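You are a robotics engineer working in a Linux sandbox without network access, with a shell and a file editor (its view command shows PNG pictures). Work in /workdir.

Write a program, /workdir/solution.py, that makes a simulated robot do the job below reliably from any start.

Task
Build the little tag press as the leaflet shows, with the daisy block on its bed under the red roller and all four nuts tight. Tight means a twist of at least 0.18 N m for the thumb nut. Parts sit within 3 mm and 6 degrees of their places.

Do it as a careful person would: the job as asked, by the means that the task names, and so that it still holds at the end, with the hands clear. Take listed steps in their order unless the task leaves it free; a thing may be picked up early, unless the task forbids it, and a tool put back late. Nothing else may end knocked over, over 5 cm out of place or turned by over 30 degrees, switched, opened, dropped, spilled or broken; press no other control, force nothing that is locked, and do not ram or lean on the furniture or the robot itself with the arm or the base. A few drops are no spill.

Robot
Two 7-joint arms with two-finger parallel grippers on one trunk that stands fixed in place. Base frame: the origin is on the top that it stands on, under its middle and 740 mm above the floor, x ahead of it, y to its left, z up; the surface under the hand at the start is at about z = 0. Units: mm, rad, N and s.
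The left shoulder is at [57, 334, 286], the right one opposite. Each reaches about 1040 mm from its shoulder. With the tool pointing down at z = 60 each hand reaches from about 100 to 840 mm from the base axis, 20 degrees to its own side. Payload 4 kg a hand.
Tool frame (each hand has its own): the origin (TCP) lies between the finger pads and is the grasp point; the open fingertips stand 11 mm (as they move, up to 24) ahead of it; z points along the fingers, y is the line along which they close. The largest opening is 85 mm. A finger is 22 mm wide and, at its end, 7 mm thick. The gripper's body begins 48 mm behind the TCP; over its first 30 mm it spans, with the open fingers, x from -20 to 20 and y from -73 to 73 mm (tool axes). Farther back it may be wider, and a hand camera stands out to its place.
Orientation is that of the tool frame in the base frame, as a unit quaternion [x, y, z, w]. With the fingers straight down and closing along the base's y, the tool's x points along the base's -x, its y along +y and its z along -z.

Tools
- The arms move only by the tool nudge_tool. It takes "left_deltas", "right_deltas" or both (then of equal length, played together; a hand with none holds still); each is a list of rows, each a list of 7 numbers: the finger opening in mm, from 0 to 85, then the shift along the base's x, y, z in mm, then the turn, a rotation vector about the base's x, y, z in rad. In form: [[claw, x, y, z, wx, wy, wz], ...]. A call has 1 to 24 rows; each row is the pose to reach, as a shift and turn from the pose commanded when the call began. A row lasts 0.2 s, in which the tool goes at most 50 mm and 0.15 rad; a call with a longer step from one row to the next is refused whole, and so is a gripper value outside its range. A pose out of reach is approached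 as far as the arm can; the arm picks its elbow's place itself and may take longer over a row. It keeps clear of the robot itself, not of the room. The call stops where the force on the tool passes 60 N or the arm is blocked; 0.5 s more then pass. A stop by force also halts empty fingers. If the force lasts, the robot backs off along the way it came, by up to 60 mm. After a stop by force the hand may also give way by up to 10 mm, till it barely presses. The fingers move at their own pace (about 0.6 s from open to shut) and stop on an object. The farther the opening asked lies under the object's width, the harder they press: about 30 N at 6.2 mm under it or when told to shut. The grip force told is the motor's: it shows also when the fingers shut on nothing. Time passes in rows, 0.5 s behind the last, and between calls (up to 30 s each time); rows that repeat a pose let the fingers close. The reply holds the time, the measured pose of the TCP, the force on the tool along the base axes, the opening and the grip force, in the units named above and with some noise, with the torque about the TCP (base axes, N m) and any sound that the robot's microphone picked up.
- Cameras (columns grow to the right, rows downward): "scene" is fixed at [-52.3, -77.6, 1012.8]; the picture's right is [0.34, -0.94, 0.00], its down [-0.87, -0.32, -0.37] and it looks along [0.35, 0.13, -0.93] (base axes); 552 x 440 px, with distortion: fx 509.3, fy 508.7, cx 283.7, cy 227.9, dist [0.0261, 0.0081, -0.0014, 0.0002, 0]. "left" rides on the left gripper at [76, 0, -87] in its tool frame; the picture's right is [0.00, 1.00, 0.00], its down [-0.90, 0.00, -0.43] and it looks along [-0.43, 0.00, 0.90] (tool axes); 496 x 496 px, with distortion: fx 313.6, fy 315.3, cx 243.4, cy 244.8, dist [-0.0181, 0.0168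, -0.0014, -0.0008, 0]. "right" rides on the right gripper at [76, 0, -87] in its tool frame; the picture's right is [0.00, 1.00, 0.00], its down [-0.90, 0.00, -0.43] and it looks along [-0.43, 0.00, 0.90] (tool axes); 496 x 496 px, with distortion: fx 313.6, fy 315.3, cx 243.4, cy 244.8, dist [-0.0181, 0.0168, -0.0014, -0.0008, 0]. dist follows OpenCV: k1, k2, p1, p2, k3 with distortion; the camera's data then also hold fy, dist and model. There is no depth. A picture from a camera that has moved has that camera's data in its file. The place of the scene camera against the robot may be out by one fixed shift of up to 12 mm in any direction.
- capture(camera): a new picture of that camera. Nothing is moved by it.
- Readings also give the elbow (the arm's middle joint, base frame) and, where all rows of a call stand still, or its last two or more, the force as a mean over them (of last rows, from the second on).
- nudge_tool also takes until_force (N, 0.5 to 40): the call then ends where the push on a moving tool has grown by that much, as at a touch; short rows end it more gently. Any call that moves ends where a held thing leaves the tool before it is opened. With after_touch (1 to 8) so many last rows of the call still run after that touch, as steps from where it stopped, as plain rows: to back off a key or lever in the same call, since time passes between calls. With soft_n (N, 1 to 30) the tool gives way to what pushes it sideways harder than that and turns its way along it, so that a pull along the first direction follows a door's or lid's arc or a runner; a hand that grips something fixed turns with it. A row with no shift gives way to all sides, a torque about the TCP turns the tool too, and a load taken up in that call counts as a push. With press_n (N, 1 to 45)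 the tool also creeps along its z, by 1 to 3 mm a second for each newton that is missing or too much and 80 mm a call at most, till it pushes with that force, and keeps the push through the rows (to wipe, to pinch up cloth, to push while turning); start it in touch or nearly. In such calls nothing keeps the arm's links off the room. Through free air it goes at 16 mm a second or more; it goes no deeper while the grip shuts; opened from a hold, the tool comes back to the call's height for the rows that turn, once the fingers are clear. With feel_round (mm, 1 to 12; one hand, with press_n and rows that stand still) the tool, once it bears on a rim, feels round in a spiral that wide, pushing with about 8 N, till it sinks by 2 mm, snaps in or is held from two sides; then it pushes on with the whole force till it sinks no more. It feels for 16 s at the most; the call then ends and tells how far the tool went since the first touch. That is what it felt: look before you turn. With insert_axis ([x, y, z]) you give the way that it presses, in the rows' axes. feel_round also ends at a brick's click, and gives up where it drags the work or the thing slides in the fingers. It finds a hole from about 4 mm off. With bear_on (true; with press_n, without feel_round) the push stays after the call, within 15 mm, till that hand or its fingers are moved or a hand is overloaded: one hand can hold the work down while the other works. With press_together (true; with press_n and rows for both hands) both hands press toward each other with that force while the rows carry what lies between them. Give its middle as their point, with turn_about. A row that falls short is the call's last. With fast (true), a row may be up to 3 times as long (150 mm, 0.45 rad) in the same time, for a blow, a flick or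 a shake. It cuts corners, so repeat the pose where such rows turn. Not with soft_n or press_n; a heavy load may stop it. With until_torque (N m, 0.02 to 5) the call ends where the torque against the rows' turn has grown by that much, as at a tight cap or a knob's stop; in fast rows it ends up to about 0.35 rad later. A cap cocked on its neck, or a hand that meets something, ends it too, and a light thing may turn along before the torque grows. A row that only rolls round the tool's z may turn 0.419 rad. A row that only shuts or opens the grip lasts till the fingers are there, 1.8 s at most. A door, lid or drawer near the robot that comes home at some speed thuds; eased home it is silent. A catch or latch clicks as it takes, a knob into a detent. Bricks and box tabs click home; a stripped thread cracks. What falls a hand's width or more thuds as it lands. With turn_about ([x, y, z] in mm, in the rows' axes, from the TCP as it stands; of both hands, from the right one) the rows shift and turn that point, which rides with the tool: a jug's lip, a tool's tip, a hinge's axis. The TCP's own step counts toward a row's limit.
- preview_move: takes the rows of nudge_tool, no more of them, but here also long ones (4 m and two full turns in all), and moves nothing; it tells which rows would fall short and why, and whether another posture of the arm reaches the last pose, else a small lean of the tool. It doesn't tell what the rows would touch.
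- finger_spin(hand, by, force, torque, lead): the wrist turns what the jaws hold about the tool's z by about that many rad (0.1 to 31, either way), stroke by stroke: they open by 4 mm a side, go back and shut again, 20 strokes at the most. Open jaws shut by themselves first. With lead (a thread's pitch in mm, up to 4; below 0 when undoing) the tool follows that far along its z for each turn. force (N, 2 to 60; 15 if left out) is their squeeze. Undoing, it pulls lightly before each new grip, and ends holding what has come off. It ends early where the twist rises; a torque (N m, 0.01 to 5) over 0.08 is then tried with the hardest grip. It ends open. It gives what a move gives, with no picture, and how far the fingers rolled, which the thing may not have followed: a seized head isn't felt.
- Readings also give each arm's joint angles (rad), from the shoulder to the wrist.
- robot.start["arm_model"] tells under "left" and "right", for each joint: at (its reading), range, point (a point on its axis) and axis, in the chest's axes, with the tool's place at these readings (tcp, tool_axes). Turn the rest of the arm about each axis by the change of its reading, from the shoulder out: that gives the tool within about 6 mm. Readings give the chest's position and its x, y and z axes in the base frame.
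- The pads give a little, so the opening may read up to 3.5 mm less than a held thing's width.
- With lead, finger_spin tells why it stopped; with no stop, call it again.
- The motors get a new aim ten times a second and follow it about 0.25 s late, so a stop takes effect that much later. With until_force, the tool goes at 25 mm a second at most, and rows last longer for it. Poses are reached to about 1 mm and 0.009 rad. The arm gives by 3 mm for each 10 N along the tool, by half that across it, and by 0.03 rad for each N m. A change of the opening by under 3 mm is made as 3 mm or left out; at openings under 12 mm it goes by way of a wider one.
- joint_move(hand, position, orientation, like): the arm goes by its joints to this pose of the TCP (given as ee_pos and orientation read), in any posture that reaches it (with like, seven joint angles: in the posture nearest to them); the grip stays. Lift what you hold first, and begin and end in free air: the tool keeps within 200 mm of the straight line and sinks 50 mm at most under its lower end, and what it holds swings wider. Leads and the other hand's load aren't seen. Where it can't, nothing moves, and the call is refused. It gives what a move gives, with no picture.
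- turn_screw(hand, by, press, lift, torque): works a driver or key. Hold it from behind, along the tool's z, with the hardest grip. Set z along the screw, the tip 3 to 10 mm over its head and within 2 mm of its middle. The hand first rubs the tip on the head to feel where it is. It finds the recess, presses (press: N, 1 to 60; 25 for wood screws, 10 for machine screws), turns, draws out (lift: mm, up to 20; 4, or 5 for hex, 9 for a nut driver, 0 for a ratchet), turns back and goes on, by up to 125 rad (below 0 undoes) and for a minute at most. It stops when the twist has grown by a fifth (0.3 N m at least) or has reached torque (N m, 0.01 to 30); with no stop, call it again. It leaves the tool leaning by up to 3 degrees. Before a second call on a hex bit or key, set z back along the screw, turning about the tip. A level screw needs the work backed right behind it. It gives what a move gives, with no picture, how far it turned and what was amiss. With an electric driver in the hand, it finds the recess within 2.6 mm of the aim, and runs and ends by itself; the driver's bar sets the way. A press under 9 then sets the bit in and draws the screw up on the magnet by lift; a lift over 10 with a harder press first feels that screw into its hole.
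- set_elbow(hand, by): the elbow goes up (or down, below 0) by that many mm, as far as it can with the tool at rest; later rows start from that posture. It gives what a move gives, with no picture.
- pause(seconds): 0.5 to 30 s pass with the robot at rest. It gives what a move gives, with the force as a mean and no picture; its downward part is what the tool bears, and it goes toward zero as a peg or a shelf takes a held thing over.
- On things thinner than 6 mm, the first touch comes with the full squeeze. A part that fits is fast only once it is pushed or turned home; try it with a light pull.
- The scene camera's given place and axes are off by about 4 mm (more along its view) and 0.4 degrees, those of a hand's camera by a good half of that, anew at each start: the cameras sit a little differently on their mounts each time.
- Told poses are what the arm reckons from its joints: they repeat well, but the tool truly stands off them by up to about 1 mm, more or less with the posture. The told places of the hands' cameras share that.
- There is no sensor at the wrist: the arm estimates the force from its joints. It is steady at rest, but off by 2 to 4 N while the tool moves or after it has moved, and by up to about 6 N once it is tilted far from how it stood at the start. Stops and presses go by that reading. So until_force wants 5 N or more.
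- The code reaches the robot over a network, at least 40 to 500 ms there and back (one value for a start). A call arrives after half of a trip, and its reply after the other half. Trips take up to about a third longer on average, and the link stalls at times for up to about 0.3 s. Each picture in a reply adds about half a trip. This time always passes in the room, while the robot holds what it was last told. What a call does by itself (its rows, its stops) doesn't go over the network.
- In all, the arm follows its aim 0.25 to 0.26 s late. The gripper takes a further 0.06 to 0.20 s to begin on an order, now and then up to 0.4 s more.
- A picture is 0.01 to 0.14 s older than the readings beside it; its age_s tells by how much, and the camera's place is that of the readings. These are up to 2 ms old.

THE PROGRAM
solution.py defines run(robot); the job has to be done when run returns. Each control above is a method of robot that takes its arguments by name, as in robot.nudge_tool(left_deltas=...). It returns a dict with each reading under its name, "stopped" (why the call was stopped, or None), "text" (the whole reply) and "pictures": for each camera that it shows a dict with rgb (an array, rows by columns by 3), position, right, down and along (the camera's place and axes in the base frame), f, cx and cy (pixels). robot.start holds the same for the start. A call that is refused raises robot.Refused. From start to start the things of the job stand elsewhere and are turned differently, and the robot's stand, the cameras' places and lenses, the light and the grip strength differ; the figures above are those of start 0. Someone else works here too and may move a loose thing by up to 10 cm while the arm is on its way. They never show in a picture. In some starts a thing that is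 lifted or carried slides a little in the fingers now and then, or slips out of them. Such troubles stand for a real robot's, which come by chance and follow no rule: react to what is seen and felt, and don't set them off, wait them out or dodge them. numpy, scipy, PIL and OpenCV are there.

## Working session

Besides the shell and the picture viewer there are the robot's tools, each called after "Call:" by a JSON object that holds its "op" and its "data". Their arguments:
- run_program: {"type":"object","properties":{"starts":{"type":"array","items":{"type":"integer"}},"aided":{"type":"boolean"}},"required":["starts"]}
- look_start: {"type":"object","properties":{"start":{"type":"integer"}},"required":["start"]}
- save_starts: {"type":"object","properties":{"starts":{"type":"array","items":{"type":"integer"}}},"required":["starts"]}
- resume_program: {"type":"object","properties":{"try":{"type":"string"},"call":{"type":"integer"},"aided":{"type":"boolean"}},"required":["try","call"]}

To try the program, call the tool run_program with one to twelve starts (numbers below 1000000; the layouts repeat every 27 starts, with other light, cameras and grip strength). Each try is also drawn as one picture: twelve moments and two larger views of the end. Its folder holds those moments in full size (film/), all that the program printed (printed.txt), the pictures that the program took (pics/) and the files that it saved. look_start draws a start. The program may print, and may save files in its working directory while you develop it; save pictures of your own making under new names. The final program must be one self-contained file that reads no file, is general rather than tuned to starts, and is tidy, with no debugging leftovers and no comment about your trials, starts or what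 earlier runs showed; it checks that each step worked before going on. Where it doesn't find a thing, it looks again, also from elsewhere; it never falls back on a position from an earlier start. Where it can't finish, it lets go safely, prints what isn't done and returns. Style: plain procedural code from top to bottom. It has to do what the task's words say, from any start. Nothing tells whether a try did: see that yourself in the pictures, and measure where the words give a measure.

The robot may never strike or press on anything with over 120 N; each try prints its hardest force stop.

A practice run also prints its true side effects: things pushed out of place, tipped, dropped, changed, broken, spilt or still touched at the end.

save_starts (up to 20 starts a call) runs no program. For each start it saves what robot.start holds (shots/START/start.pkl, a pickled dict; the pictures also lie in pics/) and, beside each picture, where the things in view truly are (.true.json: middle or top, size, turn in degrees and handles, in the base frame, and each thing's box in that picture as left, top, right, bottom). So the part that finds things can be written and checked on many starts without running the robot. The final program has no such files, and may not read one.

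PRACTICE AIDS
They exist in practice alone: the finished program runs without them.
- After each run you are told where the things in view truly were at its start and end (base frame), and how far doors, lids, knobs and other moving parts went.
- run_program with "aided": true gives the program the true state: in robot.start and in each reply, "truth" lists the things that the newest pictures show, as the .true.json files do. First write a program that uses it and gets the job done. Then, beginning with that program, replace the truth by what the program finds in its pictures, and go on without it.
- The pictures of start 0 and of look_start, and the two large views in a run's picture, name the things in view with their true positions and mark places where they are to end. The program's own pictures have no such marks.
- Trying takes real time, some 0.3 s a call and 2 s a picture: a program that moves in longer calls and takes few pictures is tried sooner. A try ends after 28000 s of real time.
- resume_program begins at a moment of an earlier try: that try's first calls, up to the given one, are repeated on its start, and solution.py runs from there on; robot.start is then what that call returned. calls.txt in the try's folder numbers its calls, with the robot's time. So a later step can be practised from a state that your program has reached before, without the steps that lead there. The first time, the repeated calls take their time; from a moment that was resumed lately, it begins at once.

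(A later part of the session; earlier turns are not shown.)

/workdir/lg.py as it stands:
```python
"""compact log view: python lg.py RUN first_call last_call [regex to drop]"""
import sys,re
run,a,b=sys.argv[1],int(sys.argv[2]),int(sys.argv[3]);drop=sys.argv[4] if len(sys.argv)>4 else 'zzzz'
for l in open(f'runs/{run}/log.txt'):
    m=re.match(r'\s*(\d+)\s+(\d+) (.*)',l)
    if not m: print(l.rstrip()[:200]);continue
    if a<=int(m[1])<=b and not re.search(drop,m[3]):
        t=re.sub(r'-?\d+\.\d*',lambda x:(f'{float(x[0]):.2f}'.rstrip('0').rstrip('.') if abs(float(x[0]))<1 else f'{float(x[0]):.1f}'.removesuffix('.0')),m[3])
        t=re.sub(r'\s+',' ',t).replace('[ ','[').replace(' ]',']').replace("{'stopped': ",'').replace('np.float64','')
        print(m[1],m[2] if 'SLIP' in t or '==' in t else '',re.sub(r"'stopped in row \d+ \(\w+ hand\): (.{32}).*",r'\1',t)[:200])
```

```bash
cd /workdir; for s in 9 24 0 3; do echo "=== $s"; python lg.py 022_start$s 0 9999 'way|elbow|found|mount|TRUTH|confirm|at grip|gripped|gauge|^load|^press|hover|move ends|^down|in seat|SOUND|heard|set down|hunt|step|leaflet' | grep -v "== plan.*False" | sed -E 's/\[\(([0-9-]+), ([0-9.]+), (\[[^]]*\])\).*/\1 \2 \3/' | cut -c1-150; done
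```

```text
=== 9
91  TEST DROP [99.5 -41.7 127.5 -0.15 -0.04 -85.2]
107  identify steel 66 [(-88, (0.27), [307, -100, 31, 0, 0, -134]), (-88, (0.27), [307, -100, 31, 0, 0, -134]), (-88, (0.2), [234, -92, 13, 1, 5, -21]
115  identify steel 68 138 0.7 [178, 85, 15, -0, 0, 59]
115 257 == plan steel right 42.5 [177.8 84.9 14.7 -0 0 58.7] [0 0 18.1 180 0 0] [450 -180 14.7 0 0 0]
165  TEST DROP [-253.8 -5.9 104.5 7.8 -13.5 5.5]
185  identify bed 34 467 0.9 [490, -276, -0, -0, 0, 144]
212  bed [0.89 -0.44 52 -0.01 0.01 -0.55] 0.99
212 421 == plan daisy right 39.6 [740.2 -86.5 -0 -0 0 86.5] [-3 0 24.8 0 170 0] [470 -160 0 0 0 90]
229  bed [1.1 -0.49 51.9 -0.01 0.02 -0.43] 0.9
253  bed [1.1 -0.73 51.8 0 -0.04 -0.19] 0.88
258  drawn [-1.5 0.1 0.4 0.26 0.02 0.02] 56 [1.2 0.3 1]
263  bed [-0.14 -0.64 52 -0.01 -0.03 -0.24] 0.88
278  identify bearing 68 266 0.86 [124, 41, 0, -0, 0, 7]
316  TEST DROP [-8.4 81.5 146.6 0.51 -0.22 -15.8]
336  identify bearing 40 212 0.8 [131, -305, 11, -85, 37, -37]
336 634 == plan bearing left 49.3 [131.2 -305.1 11 -84.5 36.6 -36.6] [0 -17.2 40 -94.2 94.2 49] [470 -340 0 0 0 180]
383  bed [-0.23 -0.72 52 -0.04 0.04 -0.28] 0.84
406 755 == plan pressure left 37.2 [258.2 -355.3 -0 0 0 113.7] [3.2 0 28.2 -0 -170 -0] [250 -280 0 0 0 30]
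449 830 == plan pressure left 38.1 [196.7 -146.4 0 0 -0 39.6] [-3.2 0 28.2 0 170 0] [210 -240 0 0 0 90]
493 895 SLIPPED [165.2 -129 56.9] the held thing left the tool; th
509  identify bar 66 46 0.59 [106, -148, 3, -66, 14, -22]
522 951 SLIPPED [416.4 -289.1 47.8] the held thing left the tool; th
541  identify bar 34 224 0.94 [423, -282, 0, -0, -0, 107]
571 1030 == plan bar left 96 [106.4 -147.5 3.3 -66.1 14.1 -21.7] [0 -11.9 9.3 -83.7 83.7 58.6] [515 -240 8 -69.3 -69.3 69.3]
590 1069 == plan bar left 64.3 [195 -180 8 -69.3 -69.3 69.3] [0 -10.7 20.3 -107.3 107.3 33.8] [290 -300 0 -0 -0 -120]
594  bad grip 0
616  identify bar 40 212 0.96 [202, -171, 0, -0, -0, 90]
616 1118 == plan bar left 45.5 [202.2 -170.7 0 -0 -0 90.1] [-21.8 0 26.5 0 170 0] [210 -260 0 0 0 180]
711 1276 SLIPPED [619.5 -206.1 47] the held thing left the tool; th
730  identify nut 38 136 0.87 [669, -186, 15, -99, 150, -0]
755 1346 == plan nut right 131.2 [668.7 -186.2 15 -99.4 150.1 -0] [0 -0 -11.2 -0 0 90] [530 -240 15 127.3 127.3 -0]
774 1378 == plan nut left 94.1 [530 -240 15 127.3 127.3 -0] [0 -13.8 -8.6 -42.9 42.9 82.4] [490 -252.5 12.8 -0 -127.3 127.3]
792 1416 == plan nut right 45.1 [490 -252.5 12.8 -0 -127.3 127.3] [0 -13.8 23.6 -94.2 -94.2 -49] [470 -180 0 0 0 30]
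843  bed [-0.19 -0.21 51.9 0.01 0.02 -0.31] 0.78
843  TEST BED 14
847  drawn [14.1 0.02 0 0.17 -0.19 0.06] 56 [0.7 -0.3 -0.4]
852  bed [13.5 -0.21 51.9 -0 0.09 0.12] 0.85
856  drawn [-13.1 -0.02 -0.2 0.15 0.06 0.08] 56 [-0.2 -0.5 1.7]
861  bed [1.1 -0.2 52 0 0.02 0.3] 0.84
865  end
=== 24
36  TEST DROP [41.6 -68.8 161.4 -0.19 -0.13 -1.2]
57  identify frame 36 532 0.91 [366, -185, 14, -71, 73, -69]
87 227 == plan frame right 90 [366 -184.6 14.2 -70.9 73.2 -68.9] [0 -9.6 60.3 -61.9 -61.9 -73.7] [186.8 285 14.2 -54.2 93.9 -88.4]
104 259 == plan frame right 46.6 [186.8 285 14.2 -54.2 93.9 -88.4] [0 -10.4 55.3 -94.2 94.2 49] [530 240 0 -0 -0 -90]
214  bed [-1.4 0.25 51.7 -0 -0.02 -0.06] 0.98
218  drawn [1.5 0.18 -0.6 -0.08 0.09 0.02] 56 [0.4 -0.9 6]
223  bed [-0.01 0.37 51.7 0 -0.01 -0.13] 0.97
251  bed [0.09 0.09 51.7 0.03 0.02 0.07] 0.9
261  TEST DROP [130.5 48.9 96.9 -5.3 23.7 -24.7]
277  identify bearing 68 162 0.74 [279, -26, 11, -75, 60, -60]
300 605 == plan bearing right 47 [278.7 -25.6 11 -74.8 59.9 -59.9] [0 -17.2 40 -94.2 94.2 49] [290 -20 0 -0 -0 -120]
348  bed [-2 -0.03 51.7 -0.04 0.03 0.05] 0.88
352  drawn [-1.5 0.08 -0.3 0.09 0.08 0.13] 56 [-1.2 -1.1 -1.5]
357  bed [-1.3 0.19 51.9 -0.03 0.02 0.23] 0.85
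417  TEST DROP [61.8 -118.8 63 0.11 0.04 -4.6]
418 801 SLIPPED [402.6 -120.8 62.3] None}
437  identify pressure 38 158 0.88 [457, -113, 0, 0, 0, -111]
437 834 == plan pressure left 43.3 [456.5 -113.2 0 0 0 -111.3] [0 -6.2 26.9 -116.4 116.4 20.5] [390 -20 0 0 0 120]
497  TEST DROP [29.3 -79.1 158.3 -0.09 0.13 -150.8]
498 941 SLIPPED [359.5 -147.9 158.3] None}
516  identify bar 40 [(-21, (0.15), [228, -161, 115, -1, -0, 83]), (-24, (0.15), [228, -161, 115, -1, -0, 83]), (-42, (0.2), [320, -106, 58, -11, 12, 
525  identify bar 76 96 0.7 [369, -113, 2, 9, 4, -97]
525 993 == plan bar left 40.3 [260.4 -382.8 -0 -0 -0 76.8] [3.8 0 26.5 179.3 0 -15.7] [350 -20 0 0 0 0]
563 1060 == slide bar right [368.7 -112.8 2.2 9.2 3.9 -96.7] [375 -96.7 37.8 121.2 121.2 -12.2] [49.5 49.5 0]
572  slid [47.4 49.7 -7.1 0.01 -0.07 0.08] [-0.1 -0.6 9]
586  identify bar 36 222 0.94 [418, -64, 0, -0, -0, 83]
622  TEST DROP [-23.8 164.3 47 -0.1 -0.21 -109.3]
623 1178 SLIPPED [110.7 -171.8 46.5] None}
644  identify nut 70 [(152, (0.89), [120, -136, 15, 66, 168, -0]), (150, (0.9), [120, -136, 15, 78, 162, -0]), (150, (0.89), [120, -136, 15, 64, 168, 
700 1314 == plan nut left 39.6 [188.6 -413.4 0 -0 0 -0] [3.1 5.4 27.1 145.6 84 -25.7] [410 -20 0 0 0 0]
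743 1393 == plan nut left 131.6 [120.5 -136 15 65.5 167.6 -0] [0 -0 -11.2 -0 -0 -90] [390 -20 15 -173.9 46.6 0]
762 1430 == plan nut left 92.8 [390 -20 15 -173.9 46.6 0] [0 -13.8 -8.6 -42.9 42.9 82.4] [453.8 86.5 12.8 -29.6 -110.4 110.4]
783 1470 == plan nut left 43.5 [453.8 86.5 12.8 -29.6 -110.4 110.4] [0 -13.8 23.6 -94.2 -94.2 -49] [530 80 0 0 0 150]
828  bed [-0.98 0.11 51.7 -0.02 -0.02 0.17] 0.84
828  TEST BED -6
833  drawn [4.4 0.19 0 -0.24 0.1 0.08] 56 [0.1 2.8 -2.7]
838  bed [-6.7 0.25 51.9 0 0.01 0.6] 0.84
842  drawn [-5.8 -0.38 -1 -0.24 0.1 -0.06] 56 [0 -4.3 1.6]
847  bed [-0.27 0.54 51.8 -0.02 0.03 0.8] 0.84
850  end
=== 0
37  TEST DROP [-71 155.3 131.5 15.8 13.4 -118]
56  identify frame 36 330 0.9 [151, -34, 37, 125, 5, -125]
88 208 == slide frame left [151.2 -33.7 37 125 4.9 -125] [108.2 -37.1 97.5 -170.2 45.6 17.1] [49.5 -49.5 0]
94  slid [66.5 17.5 34.7 -0.03 -0.18 -0.05] [-3.1 -1.1 -2.8]
117  identify frame 36 506 0.88 [159, -52, 14, -69, -76, 71]
117 269 == plan frame left 85.2 [158.8 -51.5 14.2 -69.2 -75.7 71.3] [0 -9.1 44.7 -54.3 -54.3 -77.6] [395 363.2 14.2 -30.6 -114 107.4]
127 292 SLIPPED [237.9 -69.4 91.2] the held thing left the tool; th
146  identify frame 36 474 0.86 [167, -78, 14, -76, -66, 62]
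146 323 == plan frame left 83.5 [167 -78 14.2 -75.5 -65.7 61.9] [0 -9.6 46.3 -61.9 61.9 73.7] [413.2 345 14.2 -54.2 -93.9 88.4]
163 358 == plan frame right 48.1 [413.2 345 14.2 -54.2 -93.9 88.4] [0 -10.4 55.3 -94.2 94.2 49] [490 -140 0 0 0 30]
191  TEST DROP [-100.5 -3.8 94.2 0.14 -0.1 -32]
192 412 SLIPPED [390.5 10.7 95] None}
210  identify frame 36 481 0.87 [454, -60, 14, -2, 130, -123]
210 441 == plan frame right 53.7 [453.7 -59.9 14.2 -1.6 130.3 -122.7] [0 -10.4 87.3 -94.2 94.2 49] [410 -40 0 0 0 30]
254 514 == plan steel left 45.9 [274.6 426.1 21 0 -0 0.39] [6.2 0 17 177.3 0 -31.3] [470 460 14.7 0 0 0]
317  bed [1.4 0.23 51.9 -0.01 0.05 0.05] 0.99
321  drawn [1 -0.28 -1 -0.06 -0.1 0.26] 56.2 [-0.1 1.3 2.2]
326  bed [0.04 0.12 51.7 -0.01 0.06 0.12] 0.98
332  bed [0.14 0.04 51.7 -0.04 0.04 0.09] 0.94
340  TEST DROP [-107.1 -30.7 114.5 -0.01 -0.38 -3.7]
357  identify daisy 36 208 0.97 [441, -54, 18, -149, 100, 0]
359  bed [0.28 0.1 51.7 -0 -0.03 0.25] 0.96
359 687 == plan daisy right 132.5 [440.6 -53.8 17.5 -149.5 100.3 0] [-3 0 -8.8 15.7 0 179.3] [530 -160 17.5 0 180 0]
377  bed [0.22 0.02 51.7 -0.03 0.04 0.16] 0.93
377 718 == plan daisy right 96.8 [530 -160 17.5 0 180 0] [0 -10.6 -7.1 -27.4 -27.4 -86.9] [397.6 -224.4 19 -80.9 -46.7 46.7]
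400  bed [0.3 -0.03 51.7 0 -0.02 0.24] 0.95
400 759 == plan daisy left 52.1 [397.6 -224.4 19 -80.9 -46.7 46.7] [0 -15.1 23.1 -100.8 100.8 41.8] [330 -140 0 -0 -0 -90]
443  by the joints
451  by the joints
459  by the joints
467  by the joints
472  bed [0.23 -0.01 51.5 -0 0.06 0.27] 0.99
479  by the joints
487  by the joints
492  bed [0.13 0 51.5 0 0.07 0.3] 0.99
511  by the joints
525  bed [0.09 0.04 51.6 0.01 0.07 0.32] 0.99
554  bed [0.25 0.02 51.6 -0.05 0.03 0.25] 0.89
581  by the joints
589  by the joints
597  by the joints
605  by the joints
619  identify bearing 38 186 0.83 [539, -243, 0, -0, 0, 54]
642  TEST DROP [-51.6 101.1 102 0.63 0.25 67.6]
662  identify bearing 68 [(-58, (0.11), [301, 83, 98, 96, 142, -4]), (-69, (0.11), [305, 77, 47, -9, 2, 113]), (-72, (0.1), [392, 122, 95, 90, 154, -4
674  identify bearing 78 -20 0.46 [340, 48, 75, -68, 65, -36]
683  identify bearing 82 236 0.87 [314, 17, 31, 45, 82, -45]
708 1228 == plan bearing right 48.5 [313.7 17.3 31 45 81.6 -45] [-7.7 0 39 0 145 0] [450 -160 0 0 0 120]
753  bed [-0.29 0.01 51.9 0.03 -0.07 0.06] 0.82
796  TEST DROP [-253.5 101.5 75.4 1.2 0.56 -116.1]
797 1366 SLIPPED [352.6 -171 75.2] None}
822  by the joints
830  by the joints
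835  identify pressure 36 164 0.91 [355, -166, 0, 0, -0, -180]
842  by the joints
904 1519 SLIPPED [257.7 292.5 31.1] the held thing left the tool; th
923  identify bar 34 [(175, (0.79), [263, 294, 8, -62, 80, -80]), (173, (0.78), [263, 294, 8, -62, 80, -80]), (144, 0.79, [265, 293, 5, -54, 70, -86])
962 1616 == plan bar right 90 [263.2 293.8 8 -61.7 80 -80] [0 -9.7 5 -69.3 69.3 69.3] [385.7 -97.5 8 -52.4 90.7 -90.7]
984 1657 == plan bar right 54.5 [385.7 -97.5 8 -52.4 90.7 -90.7] [0 -10.7 20.3 -107.3 107.3 33.8] [450 -160 0 0 0 30]
1000 1681 == plan bar right 54.5 [385.7 -97.5 8 -52.4 90.7 -90.7] [0 -10.7 20.3 -107.3 107.3 33.8] [450 -160 0 0 0 30]
1002 1684 == plan bar right 54.6 [392.1 -102.2 8 -53.7 89.3 -89.3] [0 -10.7 20.3 -107.3 107.3 33.8] [450 -160 0 0 0 30]
1016 1705 == plan bar right 54.5 [385.7 -97.5 8 -52.4 90.7 -90.7] [0 -10.7 20.3 -107.3 107.3 33.8] [450 -160 0 0 0 30]
1018 1708 == plan bar right 54.5 [393.3 -97.9 8 -51.3 91.8 -91.8] [0 -10.7 20.3 -107.3 107.3 33.8] [450 -160 0 0 0 30]
1076 1798 SLIPPED [268.8 -143.8 46.7] the held thing left the tool; th
1105  identify nut 38 156 0.93 [249, -121, 15, -172, -52, -0]
1118  by the joints
1121  by the joints
1154  by the joints
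1172  identify nut 68 122 0.95 [146, 16, 0, -0, -0, 97]
1193 1983 == plan nut left 37.9 [153.4 -297.5 -0 0 -0 -0] [5.4 3.1 27.1 166.5 44.6 -29.4] [430 -60 0 0 0 30]
1230 2038 == plan nut right 98.6 [249.2 -121.5 15 -172.2 -52.3 -0] [0 -13.8 -8.6 -42.9 42.9 82.4] [413.8 -166.5 12.8 -87.8 -23.5 23.5]
1248 2072 == plan nut right 43.9 [413.8 -166.5 12.8 -87.8 -23.5 23.5] [0 -13.8 23.6 -94.2 -94.2 -49] [390 -80 0 0 0 60]
1259 2090 SLIPPED [415.4 -167.3 41.5] the held thing left the tool; th
1279  identify nut 38 [(120, (0.83), [413, -164, 13, -88, -24, 24]), (118, (0.82), [413, -164, 13, -88, -24, 24]), (118, (0.82), [413, -164, 13, -88, 
1279 2122 == plan nut right 43.9 [412.6 -164 12.8 -87.7 -24 24] [0 -13.8 23.6 -94.2 -94.2 -49] [390 -80 0 0 0 60]
1321  bed [-0.63 0.15 51.6 -0.03 -0.02 0.14] 0.83
1321  TEST BED -2.5
1326  drawn [-0.06 -0.22 -0.5 0.06 0.1 -0.09] 56.2 [-5.6 2.3 3.1]
1331  bed [-0.61 0.47 51.8 -0 -0.03 0.54] 0.8
1334  end
=== 3
38  TEST DROP [-0.2 -49.7 163.1 0.09 0.13 0.05]
56  identify frame 38 594 0.92 [353, 23, 16, -0, 0, -86]
56 156 == plan frame right 40 [612.9 -258.1 -0 0 0 7.9] [0 -1.7 71.5 -122 122 10.7] [470 -280 0 0 0 30]
113  TEST DROP [202.1 22 95.7 21 -4.6 64.4]
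114 259 SLIPPED [264.7 218.4 96.8] None}
136  identify steel 34 109 0.66 [281, 171, 12, -0, 0, 4]
185  bed [-2.3 0.06 51.4 -0 -0.08 0.09] 0.98
189  drawn [2.5 -0.05 -0.3 -0.07 -0.25 -0.04] 55.9 [-0.6 0.3 0.7]
194  bed [0.1 0.17 51.3 -0.01 -0.08 0.28] 0.97
194 387 == plan daisy left 48.8 [172.4 -427.5 -0 0 0 70.8] [6.9 0 26.9 -0 -160 -0] [390 -140 0 0 0 30]
215  bed [0.27 0.02 51.4 0.03 0 0.38] 0.97
240  bed [0.38 0.05 51.5 -0.03 0.02 0.28] 0.93
290  bed [0.25 -0.01 51.7 0.02 0.03 0.24] 0.86
290 534 == plan rubber left 47.7 [246.4 398.9 21.7 -0 0 144.8] [-10.2 0 14.6 0 145 0] [350 240 16 0 0 120]
355  identify pressure 38 126 0.91 [278, 346, 0, -0, -0, 1]
364  TEST DROP [-192.5 103.8 75.2 16.9 2.7 -77.7]
365 667 SLIPPED [212.8 -181.5 75.3] None}
388  identify pressure 68 170 0.89 [178, -116, 11, -79, -51, 51]
422 769 == plan pressure left 78.2 [177.7 -115.7 11 -79.3 -50.5 50.5] [0 -13 10 -69.3 -69.3 -69.3] [161.9 -244.7 11 -80.9 46.7 -46.7]
447 818 == plan pressure left 45.4 [161.9 -244.7 11 -80.9 46.7 -46.7] [0 -15.4 23.5 -94.2 -94.2 -49] [210 -260 0 0 0 120]
475  TEST DROP [-215.1 93 74.2 10.7 2 20.2]
476 863 SLIPPED [226.6 -202.3 74.2] None}
497  identify pressure 36 137 0.84 [213, -243, 11, -71, -67, 67]
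497 897 == plan pressure left 76.9 [213.2 -242.8 11 -70.8 -66.9 66.9] [0 -13 10 -69.3 69.3 69.3] [239.3 -180 11 -69.3 -69.3 69.3]
512 925 == plan pressure left 45.8 [239.3 -180 11 -69.3 -69.3 69.3] [0 -15.4 23.5 -94.2 -94.2 -49] [350 220 0 0 0 150]
583 1034 == plan bar right 47.1 [426.3 51.2 -0 -0 -0 71.6] [3.8 0 26.5 179.3 0 -15.7] [350 240 0 0 0 150]
694 1192 == plan nut left 37.9 [129.3 -33.8 -0 0 -0 -0] [5.4 -3.1 27.1 -166.5 44.6 29.4] [310 -160 0 0 0 30]
717 1228 SLIPPED [291.3 -104.4 90.2] the held thing left the tool; th
732  identify nut 38 [(138, (0.9), [293, -130, 13, -65, -75, 75]), (136, (0.9), [293, -130, 13, -65, -75, 75]), (136, (0.9), [293, -130, 13, -65, -75,
732 1251 == plan nut left 44.9 [292.6 -130.4 12.8 -65.2 -75.2 75.2] [0 -13.8 23.6 -94.2 -94.2 -49] [390 -160 0 -0 -0 -90]
743 1274 SLIPPED [362.9 -147.7 72.9] the held thing left the tool; th
759  identify nut 46 116 0.93 [354, -97, 0, -0, 0, 47]
782  bed [0.4 -0.2 51.9 -0.03 0.06 0.22] 0.86
782  TEST BED -14
787  drawn [13.4 0.15 -0.1 -0.08 -0.08 -0.18] 55.9 [-1.4 1.9 -1.9]
792  bed [-12.9 -0.14 51.6 0.01 0 -0.1] 0.9
796  drawn [-12.9 0.19 -0.6 -0.01 0.16 0.19] 55.9 [-1.1 -0.3 2]
801  bed [-0.82 0.02 51.8 -0 0.01 -0.22] 0.93
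804  end
```

```bash
cd /workdir; ls; wc -l src/*.py
```

```text
build.py
col.pkl
col.py
d10.py
d11.py
d12.py
d13.py
d14.py
d15.py
d16.py
d2.py
d3.py
d4.py
d5.py
d6.py
d7.py
d8.py
d9.py
dims.py
dr.py
ds.py
eng0.py
ex1.py
ex2.py
ex3.py
ex4.py
gm.py
gs.py
kit.py
kl.py
l9.py
lf.py
lg.py
lib0.py
lint.py
log.txt
meas.py
ov.py
pics
pl.py
plotlay.py
runs
rv.py
shots
solution.py
src
st.py
start0
sub.py
sv.py
t1.py
t2.py
t21.py
t3.py
v
vis0.py
x1.txt
    85 src/a_head.py
   145 src/b_shapes.py
   227 src/c_camera.py
   278 src/d_find.py
   131 src/e_arm.py
   195 src/f_room.py
   316 src/g_grips.py
   278 src/h_search.py
   510 src/i_work.py
    83 src/z_dev.py
  2248 total
Run 017 (aided log; 2,5,7,8,10,11,13,14,16,17,21,26): 10/12; 16 = bed misfit 3 mm along X (rim spacing local minimum) + regrip on lips; 21 = robot's own body check (10 mm round OPEN gripper vs arm bases) + no retry in clear_round_press.
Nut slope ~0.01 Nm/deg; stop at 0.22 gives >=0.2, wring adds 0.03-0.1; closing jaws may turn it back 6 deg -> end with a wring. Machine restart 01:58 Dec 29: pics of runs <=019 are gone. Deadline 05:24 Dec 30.
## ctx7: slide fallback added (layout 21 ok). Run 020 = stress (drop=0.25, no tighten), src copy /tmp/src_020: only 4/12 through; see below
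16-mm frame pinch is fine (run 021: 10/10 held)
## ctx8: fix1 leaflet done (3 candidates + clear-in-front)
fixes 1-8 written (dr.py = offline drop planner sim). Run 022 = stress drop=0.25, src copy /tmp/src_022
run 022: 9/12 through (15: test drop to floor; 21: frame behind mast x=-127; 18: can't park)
```

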